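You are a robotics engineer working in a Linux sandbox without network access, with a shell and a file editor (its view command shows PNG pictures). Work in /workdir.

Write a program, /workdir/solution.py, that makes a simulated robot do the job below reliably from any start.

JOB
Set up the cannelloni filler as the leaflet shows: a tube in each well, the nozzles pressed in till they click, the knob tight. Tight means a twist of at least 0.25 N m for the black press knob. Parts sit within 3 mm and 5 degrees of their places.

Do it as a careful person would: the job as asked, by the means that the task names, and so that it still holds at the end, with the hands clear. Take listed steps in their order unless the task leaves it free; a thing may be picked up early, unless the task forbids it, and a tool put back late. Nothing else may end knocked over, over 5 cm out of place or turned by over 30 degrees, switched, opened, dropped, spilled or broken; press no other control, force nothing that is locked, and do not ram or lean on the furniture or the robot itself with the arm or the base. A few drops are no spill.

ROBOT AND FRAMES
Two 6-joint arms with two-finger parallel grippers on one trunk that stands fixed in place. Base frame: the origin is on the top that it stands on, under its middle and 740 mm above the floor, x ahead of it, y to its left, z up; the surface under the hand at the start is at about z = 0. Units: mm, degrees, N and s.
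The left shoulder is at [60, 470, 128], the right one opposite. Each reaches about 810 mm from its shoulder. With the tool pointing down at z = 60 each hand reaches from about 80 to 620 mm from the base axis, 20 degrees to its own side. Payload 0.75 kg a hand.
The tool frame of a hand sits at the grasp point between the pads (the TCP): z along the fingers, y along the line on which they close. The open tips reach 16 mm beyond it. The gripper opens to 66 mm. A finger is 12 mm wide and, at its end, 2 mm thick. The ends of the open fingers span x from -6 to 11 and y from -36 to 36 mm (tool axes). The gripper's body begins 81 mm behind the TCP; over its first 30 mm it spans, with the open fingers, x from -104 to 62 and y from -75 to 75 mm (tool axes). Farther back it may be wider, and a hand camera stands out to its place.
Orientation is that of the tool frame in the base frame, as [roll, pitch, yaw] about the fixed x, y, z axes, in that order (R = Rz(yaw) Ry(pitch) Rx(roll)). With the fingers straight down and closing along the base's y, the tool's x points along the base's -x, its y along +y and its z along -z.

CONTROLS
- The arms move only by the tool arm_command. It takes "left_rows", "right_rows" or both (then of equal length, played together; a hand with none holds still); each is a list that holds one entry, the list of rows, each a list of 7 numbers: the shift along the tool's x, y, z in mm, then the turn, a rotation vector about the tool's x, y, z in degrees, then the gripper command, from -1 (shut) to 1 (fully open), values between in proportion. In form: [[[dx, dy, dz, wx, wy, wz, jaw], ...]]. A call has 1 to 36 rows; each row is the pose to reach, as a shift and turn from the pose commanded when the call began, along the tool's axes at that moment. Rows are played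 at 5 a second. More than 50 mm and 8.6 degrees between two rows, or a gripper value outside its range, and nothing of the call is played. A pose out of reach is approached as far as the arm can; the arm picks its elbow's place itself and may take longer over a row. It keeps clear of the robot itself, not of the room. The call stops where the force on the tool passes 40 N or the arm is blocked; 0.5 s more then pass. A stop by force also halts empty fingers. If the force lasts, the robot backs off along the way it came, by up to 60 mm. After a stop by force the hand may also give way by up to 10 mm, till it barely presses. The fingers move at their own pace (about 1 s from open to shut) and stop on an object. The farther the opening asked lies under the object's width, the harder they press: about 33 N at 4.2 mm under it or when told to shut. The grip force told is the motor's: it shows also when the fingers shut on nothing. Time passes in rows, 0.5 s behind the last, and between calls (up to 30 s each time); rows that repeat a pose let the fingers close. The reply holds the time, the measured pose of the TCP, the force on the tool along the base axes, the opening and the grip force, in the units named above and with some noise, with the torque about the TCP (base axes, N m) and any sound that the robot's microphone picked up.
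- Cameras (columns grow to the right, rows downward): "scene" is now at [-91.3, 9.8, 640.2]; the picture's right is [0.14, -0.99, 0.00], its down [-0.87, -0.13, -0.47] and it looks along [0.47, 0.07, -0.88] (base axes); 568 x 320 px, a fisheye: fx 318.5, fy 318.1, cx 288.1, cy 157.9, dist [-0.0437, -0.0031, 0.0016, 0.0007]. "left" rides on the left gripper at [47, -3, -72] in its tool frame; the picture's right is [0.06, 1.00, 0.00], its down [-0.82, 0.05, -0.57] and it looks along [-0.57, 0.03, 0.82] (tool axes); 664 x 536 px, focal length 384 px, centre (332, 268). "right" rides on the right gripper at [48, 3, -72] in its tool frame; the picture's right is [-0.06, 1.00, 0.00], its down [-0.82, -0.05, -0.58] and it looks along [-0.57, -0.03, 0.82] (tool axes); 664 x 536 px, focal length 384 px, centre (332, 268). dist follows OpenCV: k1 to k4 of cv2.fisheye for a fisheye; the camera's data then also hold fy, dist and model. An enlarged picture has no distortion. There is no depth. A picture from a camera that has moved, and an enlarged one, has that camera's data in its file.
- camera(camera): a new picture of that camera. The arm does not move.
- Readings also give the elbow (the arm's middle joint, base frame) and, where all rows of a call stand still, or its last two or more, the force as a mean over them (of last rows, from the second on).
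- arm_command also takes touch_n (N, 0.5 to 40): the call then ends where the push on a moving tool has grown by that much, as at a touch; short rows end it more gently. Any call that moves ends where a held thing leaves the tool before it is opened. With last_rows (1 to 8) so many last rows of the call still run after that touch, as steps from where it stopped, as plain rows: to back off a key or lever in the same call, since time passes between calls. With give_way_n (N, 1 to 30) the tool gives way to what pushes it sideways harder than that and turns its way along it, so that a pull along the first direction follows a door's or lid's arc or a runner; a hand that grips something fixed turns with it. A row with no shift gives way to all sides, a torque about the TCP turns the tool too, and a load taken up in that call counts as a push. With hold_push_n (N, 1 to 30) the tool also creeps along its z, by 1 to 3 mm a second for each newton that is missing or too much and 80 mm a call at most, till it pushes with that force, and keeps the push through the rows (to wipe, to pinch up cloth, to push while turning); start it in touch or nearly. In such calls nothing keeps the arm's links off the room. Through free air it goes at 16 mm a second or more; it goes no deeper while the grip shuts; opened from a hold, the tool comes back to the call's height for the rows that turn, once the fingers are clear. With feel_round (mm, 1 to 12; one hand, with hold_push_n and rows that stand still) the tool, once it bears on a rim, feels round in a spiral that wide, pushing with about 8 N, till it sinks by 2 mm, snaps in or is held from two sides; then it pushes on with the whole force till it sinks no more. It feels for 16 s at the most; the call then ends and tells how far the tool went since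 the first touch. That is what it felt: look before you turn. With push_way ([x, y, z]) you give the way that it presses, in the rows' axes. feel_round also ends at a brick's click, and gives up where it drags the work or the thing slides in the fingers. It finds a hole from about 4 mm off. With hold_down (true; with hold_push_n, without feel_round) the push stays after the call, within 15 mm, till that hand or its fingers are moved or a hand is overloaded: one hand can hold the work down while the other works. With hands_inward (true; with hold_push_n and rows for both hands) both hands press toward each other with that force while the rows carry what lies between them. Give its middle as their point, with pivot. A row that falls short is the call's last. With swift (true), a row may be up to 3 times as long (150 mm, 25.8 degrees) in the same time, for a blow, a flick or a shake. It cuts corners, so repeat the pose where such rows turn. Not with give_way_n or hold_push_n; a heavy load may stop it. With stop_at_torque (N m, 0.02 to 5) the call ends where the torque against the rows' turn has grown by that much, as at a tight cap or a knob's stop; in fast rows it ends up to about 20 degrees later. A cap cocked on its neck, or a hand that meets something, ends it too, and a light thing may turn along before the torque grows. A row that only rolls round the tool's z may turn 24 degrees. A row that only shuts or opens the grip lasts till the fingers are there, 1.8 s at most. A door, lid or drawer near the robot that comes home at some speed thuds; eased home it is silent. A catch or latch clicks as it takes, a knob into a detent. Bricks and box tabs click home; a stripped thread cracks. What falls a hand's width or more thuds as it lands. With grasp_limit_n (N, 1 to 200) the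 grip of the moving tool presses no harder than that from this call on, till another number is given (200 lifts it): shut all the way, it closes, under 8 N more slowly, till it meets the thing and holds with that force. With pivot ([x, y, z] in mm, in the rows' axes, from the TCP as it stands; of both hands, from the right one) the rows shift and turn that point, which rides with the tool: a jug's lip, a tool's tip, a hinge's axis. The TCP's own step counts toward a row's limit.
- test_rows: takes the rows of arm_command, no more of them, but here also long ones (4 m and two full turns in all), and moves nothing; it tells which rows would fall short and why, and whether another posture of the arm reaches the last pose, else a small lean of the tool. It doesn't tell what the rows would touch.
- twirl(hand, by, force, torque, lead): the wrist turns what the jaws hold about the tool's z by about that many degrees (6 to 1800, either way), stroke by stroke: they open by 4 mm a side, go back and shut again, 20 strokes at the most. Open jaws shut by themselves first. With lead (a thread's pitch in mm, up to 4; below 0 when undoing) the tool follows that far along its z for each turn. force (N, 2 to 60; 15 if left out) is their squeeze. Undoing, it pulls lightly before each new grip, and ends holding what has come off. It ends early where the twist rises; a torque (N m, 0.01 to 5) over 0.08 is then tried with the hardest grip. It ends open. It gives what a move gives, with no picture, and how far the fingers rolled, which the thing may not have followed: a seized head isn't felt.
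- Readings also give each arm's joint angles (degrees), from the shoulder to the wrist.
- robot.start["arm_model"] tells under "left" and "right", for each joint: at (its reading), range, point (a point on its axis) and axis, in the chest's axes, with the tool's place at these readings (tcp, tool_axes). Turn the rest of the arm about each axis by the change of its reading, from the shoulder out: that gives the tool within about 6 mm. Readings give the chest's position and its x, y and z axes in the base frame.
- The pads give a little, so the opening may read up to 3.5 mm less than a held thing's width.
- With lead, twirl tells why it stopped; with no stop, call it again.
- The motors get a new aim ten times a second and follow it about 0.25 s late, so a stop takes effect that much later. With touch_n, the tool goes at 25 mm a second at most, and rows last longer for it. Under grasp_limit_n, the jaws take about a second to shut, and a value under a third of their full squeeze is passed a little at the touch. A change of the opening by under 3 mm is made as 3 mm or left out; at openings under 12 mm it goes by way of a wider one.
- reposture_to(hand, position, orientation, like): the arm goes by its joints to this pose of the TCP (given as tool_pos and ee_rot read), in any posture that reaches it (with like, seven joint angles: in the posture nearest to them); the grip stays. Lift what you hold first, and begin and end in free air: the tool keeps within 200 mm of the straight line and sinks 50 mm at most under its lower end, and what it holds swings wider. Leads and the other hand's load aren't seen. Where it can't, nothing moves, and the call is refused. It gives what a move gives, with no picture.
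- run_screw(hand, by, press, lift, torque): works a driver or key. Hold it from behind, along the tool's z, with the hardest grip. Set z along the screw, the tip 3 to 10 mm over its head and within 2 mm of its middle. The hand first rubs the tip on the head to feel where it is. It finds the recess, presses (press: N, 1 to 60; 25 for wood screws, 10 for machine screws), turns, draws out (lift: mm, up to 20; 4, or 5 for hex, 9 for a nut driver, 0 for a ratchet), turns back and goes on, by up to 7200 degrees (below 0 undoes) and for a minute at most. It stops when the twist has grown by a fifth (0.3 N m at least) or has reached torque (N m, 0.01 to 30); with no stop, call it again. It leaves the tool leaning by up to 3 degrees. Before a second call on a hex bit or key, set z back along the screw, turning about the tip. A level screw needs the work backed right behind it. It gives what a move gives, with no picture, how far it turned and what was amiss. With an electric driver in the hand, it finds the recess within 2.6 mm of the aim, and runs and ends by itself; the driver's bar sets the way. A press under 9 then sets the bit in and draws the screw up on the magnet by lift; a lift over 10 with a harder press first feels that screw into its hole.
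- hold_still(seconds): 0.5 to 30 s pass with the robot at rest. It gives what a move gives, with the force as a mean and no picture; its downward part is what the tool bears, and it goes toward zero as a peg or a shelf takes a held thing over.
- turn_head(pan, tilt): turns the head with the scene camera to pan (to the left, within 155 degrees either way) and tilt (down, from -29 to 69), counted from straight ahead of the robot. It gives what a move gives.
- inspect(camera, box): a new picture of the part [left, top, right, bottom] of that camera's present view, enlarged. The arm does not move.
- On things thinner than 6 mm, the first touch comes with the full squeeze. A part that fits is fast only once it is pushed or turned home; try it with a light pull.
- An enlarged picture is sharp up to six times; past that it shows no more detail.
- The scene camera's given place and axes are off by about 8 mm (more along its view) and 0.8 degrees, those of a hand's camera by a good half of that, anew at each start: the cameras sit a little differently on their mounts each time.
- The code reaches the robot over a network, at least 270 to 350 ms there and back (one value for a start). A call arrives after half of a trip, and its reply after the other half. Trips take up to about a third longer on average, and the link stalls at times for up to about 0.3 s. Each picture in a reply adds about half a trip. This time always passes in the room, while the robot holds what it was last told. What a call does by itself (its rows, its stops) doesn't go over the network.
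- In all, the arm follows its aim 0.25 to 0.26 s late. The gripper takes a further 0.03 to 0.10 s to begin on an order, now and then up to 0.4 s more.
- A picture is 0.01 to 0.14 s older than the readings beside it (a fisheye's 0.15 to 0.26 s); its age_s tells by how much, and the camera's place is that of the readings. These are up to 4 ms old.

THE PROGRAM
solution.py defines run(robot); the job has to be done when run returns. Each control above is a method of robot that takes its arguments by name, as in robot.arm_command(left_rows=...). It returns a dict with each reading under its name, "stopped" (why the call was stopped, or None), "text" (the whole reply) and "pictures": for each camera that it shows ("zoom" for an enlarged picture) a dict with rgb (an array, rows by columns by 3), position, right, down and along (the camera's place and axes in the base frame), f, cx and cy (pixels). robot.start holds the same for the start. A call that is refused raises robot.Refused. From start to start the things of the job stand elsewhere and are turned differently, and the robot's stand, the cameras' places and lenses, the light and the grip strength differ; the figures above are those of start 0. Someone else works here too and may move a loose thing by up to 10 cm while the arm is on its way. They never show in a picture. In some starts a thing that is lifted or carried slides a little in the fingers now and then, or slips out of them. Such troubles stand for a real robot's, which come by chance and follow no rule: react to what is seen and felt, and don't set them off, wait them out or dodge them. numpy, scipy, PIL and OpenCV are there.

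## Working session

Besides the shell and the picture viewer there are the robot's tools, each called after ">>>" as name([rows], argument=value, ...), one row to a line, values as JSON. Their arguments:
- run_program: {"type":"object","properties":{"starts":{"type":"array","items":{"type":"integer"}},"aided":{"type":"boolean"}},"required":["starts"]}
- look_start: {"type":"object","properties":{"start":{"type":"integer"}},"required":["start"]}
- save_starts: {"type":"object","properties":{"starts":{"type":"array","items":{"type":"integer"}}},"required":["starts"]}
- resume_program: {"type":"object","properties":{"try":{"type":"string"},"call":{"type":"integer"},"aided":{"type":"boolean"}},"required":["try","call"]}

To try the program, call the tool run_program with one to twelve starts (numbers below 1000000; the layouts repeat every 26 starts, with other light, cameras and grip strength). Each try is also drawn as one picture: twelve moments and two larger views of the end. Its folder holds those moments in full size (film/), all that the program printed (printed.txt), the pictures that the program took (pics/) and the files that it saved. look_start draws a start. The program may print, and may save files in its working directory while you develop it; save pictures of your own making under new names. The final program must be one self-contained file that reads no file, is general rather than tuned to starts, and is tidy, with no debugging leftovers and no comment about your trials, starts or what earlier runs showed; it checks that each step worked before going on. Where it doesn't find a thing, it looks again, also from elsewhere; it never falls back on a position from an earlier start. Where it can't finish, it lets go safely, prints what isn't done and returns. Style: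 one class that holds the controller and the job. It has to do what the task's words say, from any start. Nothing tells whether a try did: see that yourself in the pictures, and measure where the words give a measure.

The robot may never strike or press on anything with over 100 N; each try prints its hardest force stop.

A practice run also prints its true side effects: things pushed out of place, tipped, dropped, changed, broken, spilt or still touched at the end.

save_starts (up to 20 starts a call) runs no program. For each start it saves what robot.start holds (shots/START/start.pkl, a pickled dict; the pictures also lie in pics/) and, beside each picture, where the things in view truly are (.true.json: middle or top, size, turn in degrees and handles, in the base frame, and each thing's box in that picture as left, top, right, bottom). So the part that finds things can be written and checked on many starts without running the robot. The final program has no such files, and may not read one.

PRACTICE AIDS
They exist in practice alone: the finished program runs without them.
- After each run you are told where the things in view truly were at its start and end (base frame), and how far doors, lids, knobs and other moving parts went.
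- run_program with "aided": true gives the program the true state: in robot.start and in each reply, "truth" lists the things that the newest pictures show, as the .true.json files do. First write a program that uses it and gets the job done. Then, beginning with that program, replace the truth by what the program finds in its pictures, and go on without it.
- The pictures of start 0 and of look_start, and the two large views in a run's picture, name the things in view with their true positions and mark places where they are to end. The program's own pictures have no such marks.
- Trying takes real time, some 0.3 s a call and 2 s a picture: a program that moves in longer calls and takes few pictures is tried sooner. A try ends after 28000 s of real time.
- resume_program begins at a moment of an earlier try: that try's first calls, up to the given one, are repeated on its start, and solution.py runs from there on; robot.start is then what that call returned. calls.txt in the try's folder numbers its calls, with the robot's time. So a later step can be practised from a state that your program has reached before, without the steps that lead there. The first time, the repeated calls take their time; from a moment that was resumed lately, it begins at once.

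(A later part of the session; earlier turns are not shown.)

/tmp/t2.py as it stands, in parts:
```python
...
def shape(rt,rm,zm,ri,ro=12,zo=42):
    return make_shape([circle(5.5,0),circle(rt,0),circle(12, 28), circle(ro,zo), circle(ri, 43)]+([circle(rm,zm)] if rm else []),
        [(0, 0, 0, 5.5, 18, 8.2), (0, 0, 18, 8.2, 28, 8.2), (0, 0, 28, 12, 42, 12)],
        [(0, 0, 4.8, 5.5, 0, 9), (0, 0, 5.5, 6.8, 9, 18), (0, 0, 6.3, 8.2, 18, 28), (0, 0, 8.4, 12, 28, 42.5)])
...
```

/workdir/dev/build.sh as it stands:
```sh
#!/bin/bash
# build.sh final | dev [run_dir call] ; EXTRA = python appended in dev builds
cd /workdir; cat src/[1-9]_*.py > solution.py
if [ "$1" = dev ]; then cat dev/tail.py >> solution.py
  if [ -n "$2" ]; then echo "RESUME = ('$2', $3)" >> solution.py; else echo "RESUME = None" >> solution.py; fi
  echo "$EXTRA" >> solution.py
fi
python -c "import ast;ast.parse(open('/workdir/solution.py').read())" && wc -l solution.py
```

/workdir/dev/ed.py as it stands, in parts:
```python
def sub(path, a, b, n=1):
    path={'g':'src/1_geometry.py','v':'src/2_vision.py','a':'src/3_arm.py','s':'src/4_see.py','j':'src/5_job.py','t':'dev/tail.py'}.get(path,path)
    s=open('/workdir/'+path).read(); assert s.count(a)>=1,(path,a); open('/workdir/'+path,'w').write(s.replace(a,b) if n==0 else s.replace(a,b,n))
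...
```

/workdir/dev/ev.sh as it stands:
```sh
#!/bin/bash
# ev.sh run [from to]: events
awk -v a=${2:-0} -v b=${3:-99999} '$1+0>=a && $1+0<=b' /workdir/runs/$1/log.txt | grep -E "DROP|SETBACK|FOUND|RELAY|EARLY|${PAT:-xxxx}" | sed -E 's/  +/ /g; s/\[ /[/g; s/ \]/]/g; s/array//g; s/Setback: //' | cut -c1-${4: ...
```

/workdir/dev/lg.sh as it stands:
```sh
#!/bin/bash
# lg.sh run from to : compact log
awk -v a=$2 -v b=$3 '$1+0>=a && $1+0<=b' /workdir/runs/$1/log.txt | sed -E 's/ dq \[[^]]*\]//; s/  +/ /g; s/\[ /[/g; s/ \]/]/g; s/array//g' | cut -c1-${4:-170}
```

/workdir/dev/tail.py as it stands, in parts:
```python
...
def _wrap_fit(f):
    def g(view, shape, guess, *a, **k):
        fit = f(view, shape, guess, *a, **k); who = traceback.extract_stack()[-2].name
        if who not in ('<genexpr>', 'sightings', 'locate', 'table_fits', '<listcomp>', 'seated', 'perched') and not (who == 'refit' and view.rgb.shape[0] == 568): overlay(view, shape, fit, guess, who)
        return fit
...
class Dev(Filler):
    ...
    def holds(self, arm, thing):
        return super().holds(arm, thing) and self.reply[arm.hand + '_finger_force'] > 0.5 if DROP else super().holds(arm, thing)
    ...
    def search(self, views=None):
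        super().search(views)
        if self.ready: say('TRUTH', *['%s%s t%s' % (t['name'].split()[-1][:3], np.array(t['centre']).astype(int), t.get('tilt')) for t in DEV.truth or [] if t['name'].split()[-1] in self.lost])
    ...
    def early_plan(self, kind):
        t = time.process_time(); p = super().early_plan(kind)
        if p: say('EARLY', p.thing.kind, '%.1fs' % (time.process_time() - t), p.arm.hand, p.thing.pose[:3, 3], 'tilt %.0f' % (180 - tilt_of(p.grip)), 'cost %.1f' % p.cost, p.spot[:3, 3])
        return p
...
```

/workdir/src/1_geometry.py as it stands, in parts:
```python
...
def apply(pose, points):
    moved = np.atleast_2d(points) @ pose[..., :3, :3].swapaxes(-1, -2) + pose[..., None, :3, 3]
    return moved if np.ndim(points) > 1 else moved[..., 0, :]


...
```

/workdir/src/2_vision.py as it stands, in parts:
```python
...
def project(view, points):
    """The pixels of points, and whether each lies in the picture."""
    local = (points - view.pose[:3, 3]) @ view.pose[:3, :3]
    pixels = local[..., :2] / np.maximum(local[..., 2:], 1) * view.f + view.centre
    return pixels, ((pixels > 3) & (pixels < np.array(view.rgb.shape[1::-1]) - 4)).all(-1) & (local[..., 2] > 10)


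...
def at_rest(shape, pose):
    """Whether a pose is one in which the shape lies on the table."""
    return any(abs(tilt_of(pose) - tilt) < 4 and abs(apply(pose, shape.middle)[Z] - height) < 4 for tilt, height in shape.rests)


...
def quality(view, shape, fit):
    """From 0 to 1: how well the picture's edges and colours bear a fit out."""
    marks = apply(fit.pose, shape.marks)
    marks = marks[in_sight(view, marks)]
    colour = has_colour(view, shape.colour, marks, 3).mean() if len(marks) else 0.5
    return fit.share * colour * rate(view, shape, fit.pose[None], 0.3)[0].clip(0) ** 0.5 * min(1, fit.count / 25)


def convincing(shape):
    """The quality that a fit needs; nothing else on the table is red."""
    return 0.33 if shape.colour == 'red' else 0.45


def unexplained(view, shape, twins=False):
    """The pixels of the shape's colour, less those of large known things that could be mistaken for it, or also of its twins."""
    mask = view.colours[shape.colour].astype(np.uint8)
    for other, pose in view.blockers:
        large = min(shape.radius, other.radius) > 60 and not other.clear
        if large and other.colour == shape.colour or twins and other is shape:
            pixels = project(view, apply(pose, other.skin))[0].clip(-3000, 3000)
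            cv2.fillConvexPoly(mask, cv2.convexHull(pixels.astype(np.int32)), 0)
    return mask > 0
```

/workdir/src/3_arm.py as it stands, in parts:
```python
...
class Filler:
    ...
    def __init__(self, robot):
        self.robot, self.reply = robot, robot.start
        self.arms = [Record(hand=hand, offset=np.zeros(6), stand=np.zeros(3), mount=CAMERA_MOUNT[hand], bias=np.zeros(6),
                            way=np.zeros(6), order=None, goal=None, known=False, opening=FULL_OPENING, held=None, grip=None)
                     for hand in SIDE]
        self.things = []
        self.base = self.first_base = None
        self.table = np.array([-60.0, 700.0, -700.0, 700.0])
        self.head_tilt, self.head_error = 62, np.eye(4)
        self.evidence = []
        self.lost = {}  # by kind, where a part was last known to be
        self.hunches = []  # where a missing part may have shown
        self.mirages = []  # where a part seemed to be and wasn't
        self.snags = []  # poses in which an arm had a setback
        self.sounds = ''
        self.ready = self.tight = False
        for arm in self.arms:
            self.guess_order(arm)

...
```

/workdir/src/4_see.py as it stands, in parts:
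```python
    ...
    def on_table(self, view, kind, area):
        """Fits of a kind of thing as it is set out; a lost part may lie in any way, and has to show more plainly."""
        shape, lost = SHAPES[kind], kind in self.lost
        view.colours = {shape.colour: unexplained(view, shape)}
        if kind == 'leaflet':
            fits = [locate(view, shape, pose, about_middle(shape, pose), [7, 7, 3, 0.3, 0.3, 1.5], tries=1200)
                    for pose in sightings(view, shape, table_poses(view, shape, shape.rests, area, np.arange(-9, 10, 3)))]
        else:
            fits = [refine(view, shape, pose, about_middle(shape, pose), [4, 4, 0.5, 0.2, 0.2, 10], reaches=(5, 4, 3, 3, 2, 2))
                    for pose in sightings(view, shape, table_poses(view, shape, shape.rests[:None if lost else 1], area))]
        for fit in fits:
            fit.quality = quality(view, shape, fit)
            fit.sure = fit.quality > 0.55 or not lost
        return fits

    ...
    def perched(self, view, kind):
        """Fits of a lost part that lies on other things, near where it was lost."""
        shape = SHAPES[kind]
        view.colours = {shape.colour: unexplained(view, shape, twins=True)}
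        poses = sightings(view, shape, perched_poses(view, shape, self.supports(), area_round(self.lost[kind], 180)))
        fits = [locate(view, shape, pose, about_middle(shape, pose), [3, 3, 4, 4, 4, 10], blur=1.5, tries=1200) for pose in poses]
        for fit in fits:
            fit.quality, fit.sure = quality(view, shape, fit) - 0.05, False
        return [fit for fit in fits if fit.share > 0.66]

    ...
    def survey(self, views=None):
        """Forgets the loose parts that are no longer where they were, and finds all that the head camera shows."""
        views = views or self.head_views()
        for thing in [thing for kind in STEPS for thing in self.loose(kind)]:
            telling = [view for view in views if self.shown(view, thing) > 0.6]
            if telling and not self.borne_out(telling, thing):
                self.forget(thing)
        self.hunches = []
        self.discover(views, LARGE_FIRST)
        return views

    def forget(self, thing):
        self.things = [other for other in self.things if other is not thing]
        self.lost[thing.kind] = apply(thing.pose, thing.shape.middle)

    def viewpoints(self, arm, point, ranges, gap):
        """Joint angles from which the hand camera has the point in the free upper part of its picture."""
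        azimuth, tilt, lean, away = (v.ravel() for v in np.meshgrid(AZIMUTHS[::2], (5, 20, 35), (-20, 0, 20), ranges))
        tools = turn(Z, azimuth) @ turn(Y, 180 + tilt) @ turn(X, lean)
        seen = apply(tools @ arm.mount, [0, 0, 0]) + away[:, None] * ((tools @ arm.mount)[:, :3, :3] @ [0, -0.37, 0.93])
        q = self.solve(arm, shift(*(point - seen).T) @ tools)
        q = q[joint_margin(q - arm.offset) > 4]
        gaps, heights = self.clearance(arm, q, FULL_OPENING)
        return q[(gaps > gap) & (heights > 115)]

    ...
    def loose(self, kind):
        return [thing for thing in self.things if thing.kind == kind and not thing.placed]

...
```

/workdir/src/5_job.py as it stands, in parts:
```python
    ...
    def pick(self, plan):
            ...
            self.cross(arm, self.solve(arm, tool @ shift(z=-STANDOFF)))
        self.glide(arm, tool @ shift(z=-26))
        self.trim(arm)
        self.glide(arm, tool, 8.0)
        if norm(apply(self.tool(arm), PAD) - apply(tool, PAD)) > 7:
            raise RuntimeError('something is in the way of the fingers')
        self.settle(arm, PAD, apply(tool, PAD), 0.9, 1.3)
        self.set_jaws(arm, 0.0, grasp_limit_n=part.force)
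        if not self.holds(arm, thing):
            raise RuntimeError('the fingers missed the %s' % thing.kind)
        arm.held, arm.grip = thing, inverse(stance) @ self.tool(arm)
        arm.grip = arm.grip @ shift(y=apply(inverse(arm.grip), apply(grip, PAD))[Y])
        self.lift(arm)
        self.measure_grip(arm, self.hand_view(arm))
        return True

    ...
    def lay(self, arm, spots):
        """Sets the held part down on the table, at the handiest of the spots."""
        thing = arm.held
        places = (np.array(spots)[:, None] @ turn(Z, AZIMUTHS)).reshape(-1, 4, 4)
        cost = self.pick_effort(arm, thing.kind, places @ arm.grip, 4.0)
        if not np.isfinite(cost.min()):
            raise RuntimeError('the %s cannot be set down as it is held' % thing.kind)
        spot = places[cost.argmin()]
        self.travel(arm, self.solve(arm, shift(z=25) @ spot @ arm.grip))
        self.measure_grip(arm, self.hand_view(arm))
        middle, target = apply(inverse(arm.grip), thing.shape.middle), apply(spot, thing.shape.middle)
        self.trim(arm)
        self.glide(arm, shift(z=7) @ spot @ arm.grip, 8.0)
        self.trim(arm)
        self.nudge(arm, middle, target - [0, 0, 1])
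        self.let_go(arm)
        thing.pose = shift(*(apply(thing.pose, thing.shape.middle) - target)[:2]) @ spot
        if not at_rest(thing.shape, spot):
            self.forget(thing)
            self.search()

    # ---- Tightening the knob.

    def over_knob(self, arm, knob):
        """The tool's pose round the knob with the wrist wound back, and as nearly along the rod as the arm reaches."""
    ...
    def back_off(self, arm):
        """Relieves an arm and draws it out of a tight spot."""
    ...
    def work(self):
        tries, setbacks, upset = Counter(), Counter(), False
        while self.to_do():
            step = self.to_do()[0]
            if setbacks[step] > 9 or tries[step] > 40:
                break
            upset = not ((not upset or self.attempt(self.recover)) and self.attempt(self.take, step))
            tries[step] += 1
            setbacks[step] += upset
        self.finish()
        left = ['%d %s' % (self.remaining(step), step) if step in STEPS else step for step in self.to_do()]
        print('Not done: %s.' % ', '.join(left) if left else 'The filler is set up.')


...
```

View /workdir/v/ov.png

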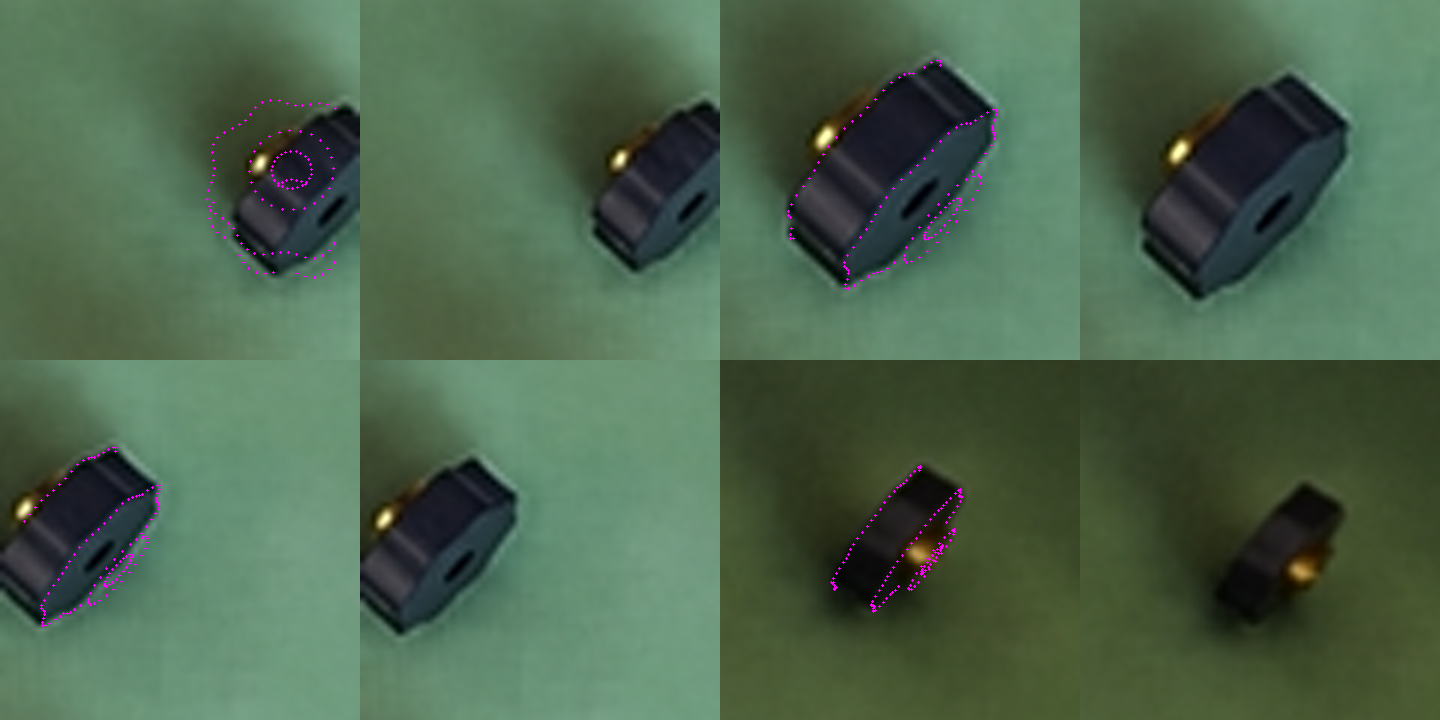

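```bash
cd /workdir && cat dev/ed.py && python - <<'E'
import sys; sys.path.insert(0,'dev')
from ed import *
sub('v','''def convincing(shape):''','''def stands_free(view, shape, pose):
    """Whether the picture shows the table all round a shape's outline, and not inside it."""
    inside = np.zeros(view.rgb.shape[:2], np.uint8)
    cv2.fillConvexPoly(inside, silhouette(view, shape, pose), 1)
    ring = abs(cv2.distanceTransform(1 - inside, cv2.DIST_L2, 3) - 4) < 2
    green = view.colours['green']
    return inside.any() and ring.any() and green[ring].mean() > 0.85 and green[inside > 0].mean() < 0.3


def silhouette(view, shape, pose):
    return cv2.convexHull(project(view, apply(pose, shape.skin))[0].clip(-3000, 3000).astype(np.int32))


def convincing(shape):''')
sub('v','''            pixels = project(view, apply(pose, other.skin))[0].clip(-3000, 3000)
            cv2.fillConvexPoly(mask, cv2.convexHull(pixels.astype(np.int32)), 0)
''','''            cv2.fillConvexPoly(mask, silhouette(view, other, pose), 0)
''')
sub('s','''        view.colours = {shape.colour: unexplained(view, shape)}
''','''        view.colours = {**view.colours, shape.colour: unexplained(view, shape)}
''')
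sub('s','''        view.colours = {shape.colour: unexplained(view, shape, twins=True)}
''','''        view.colours = {**view.colours, shape.colour: unexplained(view, shape, twins=True)}
''')
sub('s','''            fit.quality = quality(view, shape, fit)
            fit.sure''','''            fit.quality = quality(view, shape, fit)
            fit.quality += 0.25 * (lost and fit.share > 0.7 and stands_free(view, shape, fit.pose))
            fit.sure''')
E
bash dev/build.sh dev; cd /tmp; python k1.py
```

```text
def sub(path, a, b, n=1):
    path={'g':'src/1_geometry.py','v':'src/2_vision.py','a':'src/3_arm.py','s':'src/4_see.py','j':'src/5_job.py','t':'dev/tail.py'}.get(path,path)
    s=open('/workdir/'+path).read(); assert s.count(a)>=1,(path,a); open('/workdir/'+path,'w').write(s.replace(a,b) if n==0 else s.replace(a,b,n))
def method(path, name, text):
    "replace a method (or top-level function) whole"
    import re
    path={'g':'src/1_geometry.py','v':'src/2_vision.py','a':'src/3_arm.py','s':'src/4_see.py','j':'src/5_job.py','t':'dev/tail.py'}.get(path,path)
    s=open('/workdir/'+path).read()
    m=re.search(r'^(    |)def %s\(.*\n(?:(?:\1 .*|)\n)*'%name,s,re.M); assert m,name
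    tail=m.group(0)[len(m.group(0).rstrip('\n')):]
    open('/workdir/'+path,'w').write(s[:m.start()]+(text.strip('\n')+tail if text.strip() else '')+s[m.end():])
1943 solution.py
025_start33 632 636 []
[144   9   9] t180 sh0.56 n66 q0.28 col 1.0 rate [0.25]
[137   2  19] t90 sh0.84 n113 q0.70 col 0.8333333333333334 rate [0.4]
[138   2  19] t90 sh0.85 n104 q0.61 col 0.6666666666666666 rate [0.39]
025_start27 621 625 []
[ 558 -471   19] t90 sh0.81 n109 q0.58 col 0.9166666666666666 rate [0.19]
```

```bash
cd /workdir && python - <<'E'
import sys; sys.path.insert(0,'dev')
from ed import *
sub('s','''    def viewpoints(self''','''    def disbelieve(self, thing):
        """Forgets a part that isn't where it seemed to be; the head camera alone won't do to find it there again."""
        self.forget(thing)
        self.mirages.append((thing.kind, self.lost[thing.kind]))

    def viewpoints(self''')
sub('j','''            self.forget(thing)
            self.mirages.append((thing.kind, middle))
''','''            self.disbelieve(thing)
''')
sub('j','''        if not self.holds(arm, thing):
            raise RuntimeError('the fingers missed the %s' % thing.kind)
''','''        if not self.holds(arm, thing):
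            if not at_rest(thing.shape, thing.pose):
                self.back_off(arm)
                self.disbelieve(thing)
            raise RuntimeError('the fingers missed the %s' % thing.kind)
''')
E
bash dev/ev.sh 025_start34 540 660; bash dev/ev.sh 025_start32 340 670;  bash dev/ev.sh 025_start27 340 470; bash dev/lg.sh 025_start27 430 440 220 | grep -v fit
```

```text
549 DROP piston row 26
551 SETBACK the right arm was stopped: let go for a test.
560 FOUND piston [408.3 -127.4 51.1] tilt 31 search 2s
566 SETBACK the fingers missed the piston.
573 SETBACK the piston is not where it was.
656 SETBACK no way to take a piston.
353 DROP nozzle row 0
355 SETBACK the right arm was stopped: let go for a test.
360 FOUND nozzle [282.8 -119.3 111.6] tilt 1 survey 2s
419 PLAN nozzle 0.3s ('right', ([155.8, -103.6, 5.4]), 'tilt 90', 'cost 11.8', 'RELAY', ([125.2, -14.8, 5.5]))
499 SETBACK no way to take a nozzle.
581 SETBACK no way to take a nozzle.
642 FOUND nozzle [284.1 -67.5 97.8] tilt 1 search 1s
642 PLAN nozzle 1.5s ('left', ([284.1, -67.3, 76.3]), 'tilt 36', 'cost 21.5', 'RELAY', ([125.2, -14.8, 5.5]))
644 SETBACK the nozzle is not where it was.
659 SETBACK no free way for the right arm.
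352 DROP nozzle row 0
354 SETBACK the right arm was stopped: let go for a test.
359 FOUND nozzle [322.6 -142.1 111.9] tilt 1 survey 3s
372 DROP nozzle row 4
374 SETBACK the right arm was stopped: let go for a test.
381 FOUND nozzle [322.7 -142.2 112.6] tilt 1 survey 3s
437 SETBACK the right arm does not reach so far.
456 DROP nozzle row 0
458 SETBACK the right arm was stopped: let go for a test.
463 FOUND nozzle [319.1 -142.1 112.1] tilt 1 survey 2s
430 let_go/set_jaws l 3 pad [324.8 -39.7 124.6] err [-0.3 -0.2 0.2] F [-1.6 0.9 4.] w 33.3 0.0
431 let_go/glide l 7 pad [331.7 -12.7 159.9] err [-0.2 -0.7 0.6] F [6.8 -7.7 -1.1] w 33.5 0.0
432 ADVANCE nozzle cpu 157 wall 1009
432 PLAN nozzle 0.2s ('right', ([134. , -374.4, 5.5]), 'tilt 33', 'cost 9.3', 'slot', ([50., 0., -20.]))
433 park/cross l 16 pad [380.3 418.8 288.6] err [-1.3 1.2 -0.9] F [4.2 -0.1 1.8] w 33.5 0.0
434 travel/cross r 27 pad [199.4 -399.5 46.2] err [1.6 0.3 -0.3] F [1. -0.9 2.7] w 38.5 0.0
436 pick/glide r 4 pad [190. -393.6 33.6] err [1.5 -0.4 0.3] F [1.3 -0.4 3.1] w 38.5 0.1
437 TEXT arm_command None right hand out of reach, approached as far as the arm can: row 6 (row 6: the arm would meet the robot's body; short by 3.0 mm and 0.0 degrees)
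437 pick/glide r 6 pad [173.7 -386.7 16.1] err [0. 0. 0.] F [1.4 0.9 2.4] w 38.5 0.0
437 SETBACK Setback: the right arm does not reach so far.
437 RECOVER Setback: the right arm does not reach so far.
438 back_off/set_jaws r 3 pad [173.6 -386.6 16.1] err [-0.1 0.1 0.] F [2. -1.6 3.1] w 47.5 0.1
439 back_off/glide r 7 pad [197.7 -397.3 46.7] err [-4.7 1. -2.] F [-0.3 0.8 -4.9] w 47.5 0.1
440 park/cross r 27 pad [372.1 -419.4 284.7] err [-1.8 0.2 -5.1] F [0.8 -0.3 -2.9] w 47.5 0.0
```

```bash
cd /workdir && bash dev/ev.sh 025_start35 ; echo; bash dev/ev.sh 025_start28; echo; bash dev/ev.sh 025_start34 0 540;  echo; bash dev/ev.sh 025_start33 0 500
```

```text
120 DROP tube row 11
122 SETBACK the left arm was stopped: let go for a test.
127 FOUND tube [220.6 219.3 14.] tilt 90 survey 13s
180 DROP sleeve row 0
182 SETBACK the left arm was stopped: let go for a test.
187 FOUND sleeve [274.5 -38.4 61.6] tilt 1 survey 3s
194 DROP sleeve row 13
196 SETBACK the right arm was stopped: let go for a test.
201 FOUND sleeve [274.5 -37.6 61.6] tilt 0 survey 2s
231 DROP disc row 9
233 SETBACK the left arm was stopped: let go for a test.
238 FOUND disc [394.2 139.1 14.7] tilt 0 survey 3s
341 PLAN nozzle 0.5s ('left', ([107.4, -109.6, 5.4]), 'tilt 77', 'cost 13.0', 'RELAY', ([110. , -110.9, 5.5]))
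366 DROP nozzle row 14
368 SETBACK the left arm was stopped: let go for a test.
373 FOUND nozzle [116.4 -130.5 10.2] tilt 77 survey 2s
396 PLAN nozzle 0.2s ('right', ([287.1, -247.4, 5.5]), 'tilt 77', 'cost 15.6', 'RELAY', ([95.2, 75.2, 5.5]))
443 DROP barrel row 0
445 SETBACK the right arm was stopped: let go for a test.
455 FOUND barrel [456.7 -331.5 29.5] tilt 5 search 3s
501 DROP piston row 0
503 SETBACK the right arm was stopped: let go for a test.
508 FOUND piston [272.6 -36.3 158.1] tilt 2 survey 1s
539 DROP knob row 2
541 SETBACK the right arm was stopped: let go for a test.
548 FOUND knob [456.2 -118.2 8.9] tilt 180 search 3s
548 PLAN knob 0.3s ('right', ([456.2, -118.2, 18.4]), 'tilt 153', 'cost 5.9', 'RELAY', ([163.4, 143.4, 22.4]))
594 FOUND knob [177.3 142.9 19.1] tilt 90 search 2s
594 PLAN knob 0.8s ('left', ([170.8, 136. , 19.1]), 'tilt 30', 'cost 12.1', 'RELAY', ([230., 150., 0.]))

 42 DROP tube row 4
 44 SETBACK the left arm was stopped: let go for a test.
 49 FOUND tube [285.3 182. 45.] tilt 0 survey 16s
172 DROP sleeve row 12
174 SETBACK the left arm was stopped: let go for a test.
179 FOUND sleeve [492.3 -108.4 14.] tilt 90 survey 6s
181 FOUND nozzle [515.3 -143.4 10.5] tilt 77 search 2s
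308 DROP nozzle row 11
310 SETBACK the left arm was stopped: let go for a test.
315 FOUND nozzle [117.6 61.3 21.5] tilt 180 survey 2s
323 DROP nozzle row 5
325 SETBACK the right arm was stopped: let go for a test.
330 FOUND nozzle [150.5 -118.8 21.5] tilt 180 survey 2s
330 PLAN nozzle 0.4s ('right', ([122.2, -189.7, 5.4]), 'tilt 77', 'cost 12.1', 'RELAY', ([140. , -50.9, 5.5]))
372 PLAN nozzle 0.7s ('right', ([150.5, -118.8, 43.]), 'tilt 144', 'cost 3.5', 'RELAY', ([155. , -45. , 19.1]))
390 FOUND nozzle [146.9 -37.4 10.3] tilt 77 survey 2s
412 PLAN nozzle 0.3s ('right', ([117.5, 62.6, 41.5]), 'tilt 126', 'cost 3.6', 'RELAY', ([140. , -21.2, 19.1]))
431 FOUND nozzle [140.4 -8.3 10.3] tilt 77 survey 1s
510 DROP knob row 0
512 SETBACK the right arm was stopped: let go for a test.
517 FOUND knob [331.5 8.4 196.6] tilt 0 survey 3s

 37 EARLY nozzle 1.4s left [485.8 35.7 5.4] tilt 90 cost 12.9 [125.2 45.2 5.5]
114 DROP tube row 12
116 SETBACK the right arm was stopped: let go for a test.
125 FOUND tube [380.8 9.6 38.8] tilt 70 search 13s
125 PLAN tube 1.3s ('left', ([422.1, 18.9, 23.3]), 'tilt 90', 'cost 14.0', 'RELAY', ([110., -90., 0.]))
235 DROP sleeve row 0
237 SETBACK the left arm was stopped: let go for a test.
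244 FOUND sleeve [322.9 9.4 61.] tilt 0 search 11s
271 DROP disc row 4
273 SETBACK the left arm was stopped: let go for a test.
278 FOUND disc [427.2 236.9 14.7] tilt 0 survey 2s
280 SETBACK the disc is not where it was.
284 FOUND disc [434.9 152.9 14.7] tilt 0 survey 2s
294 DROP disc row 0
296 SETBACK the left arm was stopped: let go for a test.
301 FOUND disc [322.4 11.3 125.5] tilt 1 survey 2s
334 DROP nozzle row 0
336 SETBACK the left arm was stopped: let go for a test.
341 FOUND nozzle [322.2 61.3 111.8] tilt 1 survey 4s
427 DROP nozzle row 11
429 SETBACK the left arm was stopped: let go for a test.
434 FOUND nozzle [39.2 -169.3 10.3] tilt 77 survey 2s
482 PLAN nozzle 0.3s ('left', ([100.5, -34.9, 5.]), 'tilt 62', 'cost 14.7', 'RELAY', ([140. , -20.9, 5.5]))

 35 EARLY nozzle 1.8s left [243.9 55.3 5.5] tilt 77 cost 12.7 [154.8 -15.2 5.5]
 47 DROP nozzle row 12
 49 SETBACK the left arm was stopped: let go for a test.
 54 FOUND nozzle [53.4 -73.6 10.2] tilt 77 survey 2s
 54 EARLY nozzle 1.0s left [483. -55. 5.4] tilt 62 cost 13.3 [154.8 -14.8 5.5]
 76 DROP tube row 4
 78 SETBACK the right arm was stopped: let go for a test.
 83 FOUND tube [199.2 61.9 45.] tilt 0 survey 17s
228 SETBACK the disc is not where it was.
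232 FOUND disc [608.4 230.7 15.] tilt 0 survey 2s
335 PLAN nozzle 0.7s ('right', ([89.4, -310.1, 5.5]), 'tilt 110', 'cost 12.3', 'RELAY', ([185.2, 15.2, 5.5]))
384 PLAN nozzle 0.2s ('right', ([70.4, -66.8, 5.2]), 'tilt 77', 'cost 16.3', 'RELAY', ([125.2, -14.8, 5.5]))
427 DROP barrel row 3
429 SETBACK the right arm was stopped: let go for a test.
434 FOUND barrel [349. -473.7 27.9] tilt 1 survey 3s
445 DROP barrel row 0
447 SETBACK the right arm was stopped: let go for a test.
452 FOUND barrel [327.1 -83.7 146.3] tilt 6 survey 4s
```

```bash
cd /workdir && PAT='PLAN nozzle|SURVEY' bash dev/ev.sh 025_start32 0 470 420
```

```text
 8 SURVEY bas[322 -99 18] lea[543 -82 -5] blo[263 -297 18] dis[483 268 13] pis[441 -283 19] bar[321 -532 27] tub[240 217 45] tub[294 104 45] tub[242 280 45] tub[114 -126 45] tub[373 46 45] tub[483 -12 45] sle[410 116 48] noz[255 38 10] noz[457 -112 10] noz[84 -257 10] noz[468 -448 10] noz[187 -123 10] noz[136 -341 10] kno[599 -383 9]
 35 SURVEY bas[325 -94 20] lea[544 -78 2] blo[263 -294 18] dis[495 275 15] pis[442 -282 20] bar[316 -530 28] tub[382 52 45] tub[248 227 45] tub[115 -119 45] tub[252 292 45] tub[302 111 45] tub[492 -9 45] sle[420 122 48] noz[261 45 10] noz[463 -109 10] noz[83 -251 10] noz[467 -449 10] noz[189 -117 10] noz[134 -336 10] kno[601 -385 9]
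 35 EARLY nozzle 1.2s right [168.6 -119.6 5.4] tilt 77 cost 10.6 [125.2 -14.8 5.5]
 41 DROP nozzle row 5
 43 SETBACK the right arm was stopped: let go for a test.
 48 FOUND nozzle [168.8 -87.2 10.2] tilt 77 survey 3s
 48 SURVEY bas[325 -94 20] lea[544 -78 2] blo[263 -294 18] dis[495 275 15] pis[442 -282 20] bar[316 -530 28] tub[382 52 45] tub[248 227 45] tub[114 -118 46] tub[252 292 45] tub[302 111 45] tub[492 -9 45] sle[420 122 48] noz[261 45 10] noz[463 -109 10] noz[83 -251 10] noz[467 -449 10] noz[134 -336 10] kno[601 -385 9] noz[169 -87 10]
216 PLAN nozzle 0.3s ('right', ([65.7, -238.5, 5.6]), 'tilt 33', 'cost 7.4', 'slot', ([-50., 0., -20.]))
239 PLAN nozzle 0.3s ('left', ([279.8, 36.1, 4.5]), 'tilt 39', 'cost 7.7', 'slot', ([25. , -43.3, -20.]))
270 PLAN nozzle 0.2s ('right', ([114.3, -342.5, 5.5]), 'tilt 45', 'cost 8.5', 'slot', ([-25. , -43.3, -20.]))
280 DROP nozzle row 0
282 SETBACK the right arm was stopped: let go for a test.
287 SURVEY bas[325 -94 20] lea[544 -78 2] blo[263 -294 18] pis[442 -282 20] bar[316 -530 28] noz[464 -108 14] noz[467 -449 10] kno[601 -385 9] noz[169 -87 10]
323 PLAN nozzle 0.2s ('right', ([485.1, -438.5, 5.5]), 'tilt 52', 'cost 8.6', 'slot', ([-25. , -43.3, -20.]))
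343 PLAN nozzle 0.2s ('right', ([445.9, -97.3, 9.]), 'tilt 45', 'cost 9.4', 'slot', ([-25. , 43.3, -20.]))
353 DROP nozzle row 0
355 SETBACK the right arm was stopped: let go for a test.
360 FOUND nozzle [282.8 -119.3 111.6] tilt 1 survey 2s
360 SURVEY bas[325 -94 20] lea[544 -78 2] blo[263 -294 18] pis[442 -282 20] bar[316 -530 28] kno[601 -385 9] noz[169 -87 10] noz[283 -119 112]
399 PLAN nozzle 0.2s ('right', ([282.6, -119.2, 90.1]), 'tilt 52', 'cost 10.1', 'slot', ([-25. , 43.3, -20.]))
419 PLAN nozzle 0.3s ('right', ([155.8, -103.6, 5.4]), 'tilt 90', 'cost 11.8', 'RELAY', ([125.2, -14.8, 5.5]))
434 PLAN nozzle 0.1s ('left', ([125.6, -13.2, 5.5]), 'tilt 33', 'cost 8.2', 'slot', ([50., 0., -20.]))
462 SURVEY bas[325 -94 20] lea[544 -78 2] blo[263 -294 18] pis[442 -282 20] bar[316 -530 28] kno[601 -385 9]
```

```bash
cd /workdir && python - <<'E'
import sys; sys.path.insert(0,'dev')
from ed import *
sub('j','''            self.search()
        plan = self.early_plan(kind)''','''            self.search()
        if not self.loose(kind):
            self.vain_searches += 1
            raise RuntimeError('no %s is to be found' % kind)
        plan = self.early_plan(kind)''')
sub('j','if setbacks[step] > 9 or tries[step] > 40:','if setbacks[step] > 9 or tries[step] > 40 or self.vain_searches > 3:')
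sub('a','''        self.sounds = \'\'
''','''        self.vain_searches = 0
        self.sounds = \'\'
''')
sub('t',"if who not in ('<genexpr>',","if who not in ('on_table', '<genexpr>',")
E
bash dev/build.sh dev; rm -rf runs/01* runs/020* runs/021* runs/022*
```

```text
1954 solution.py
```

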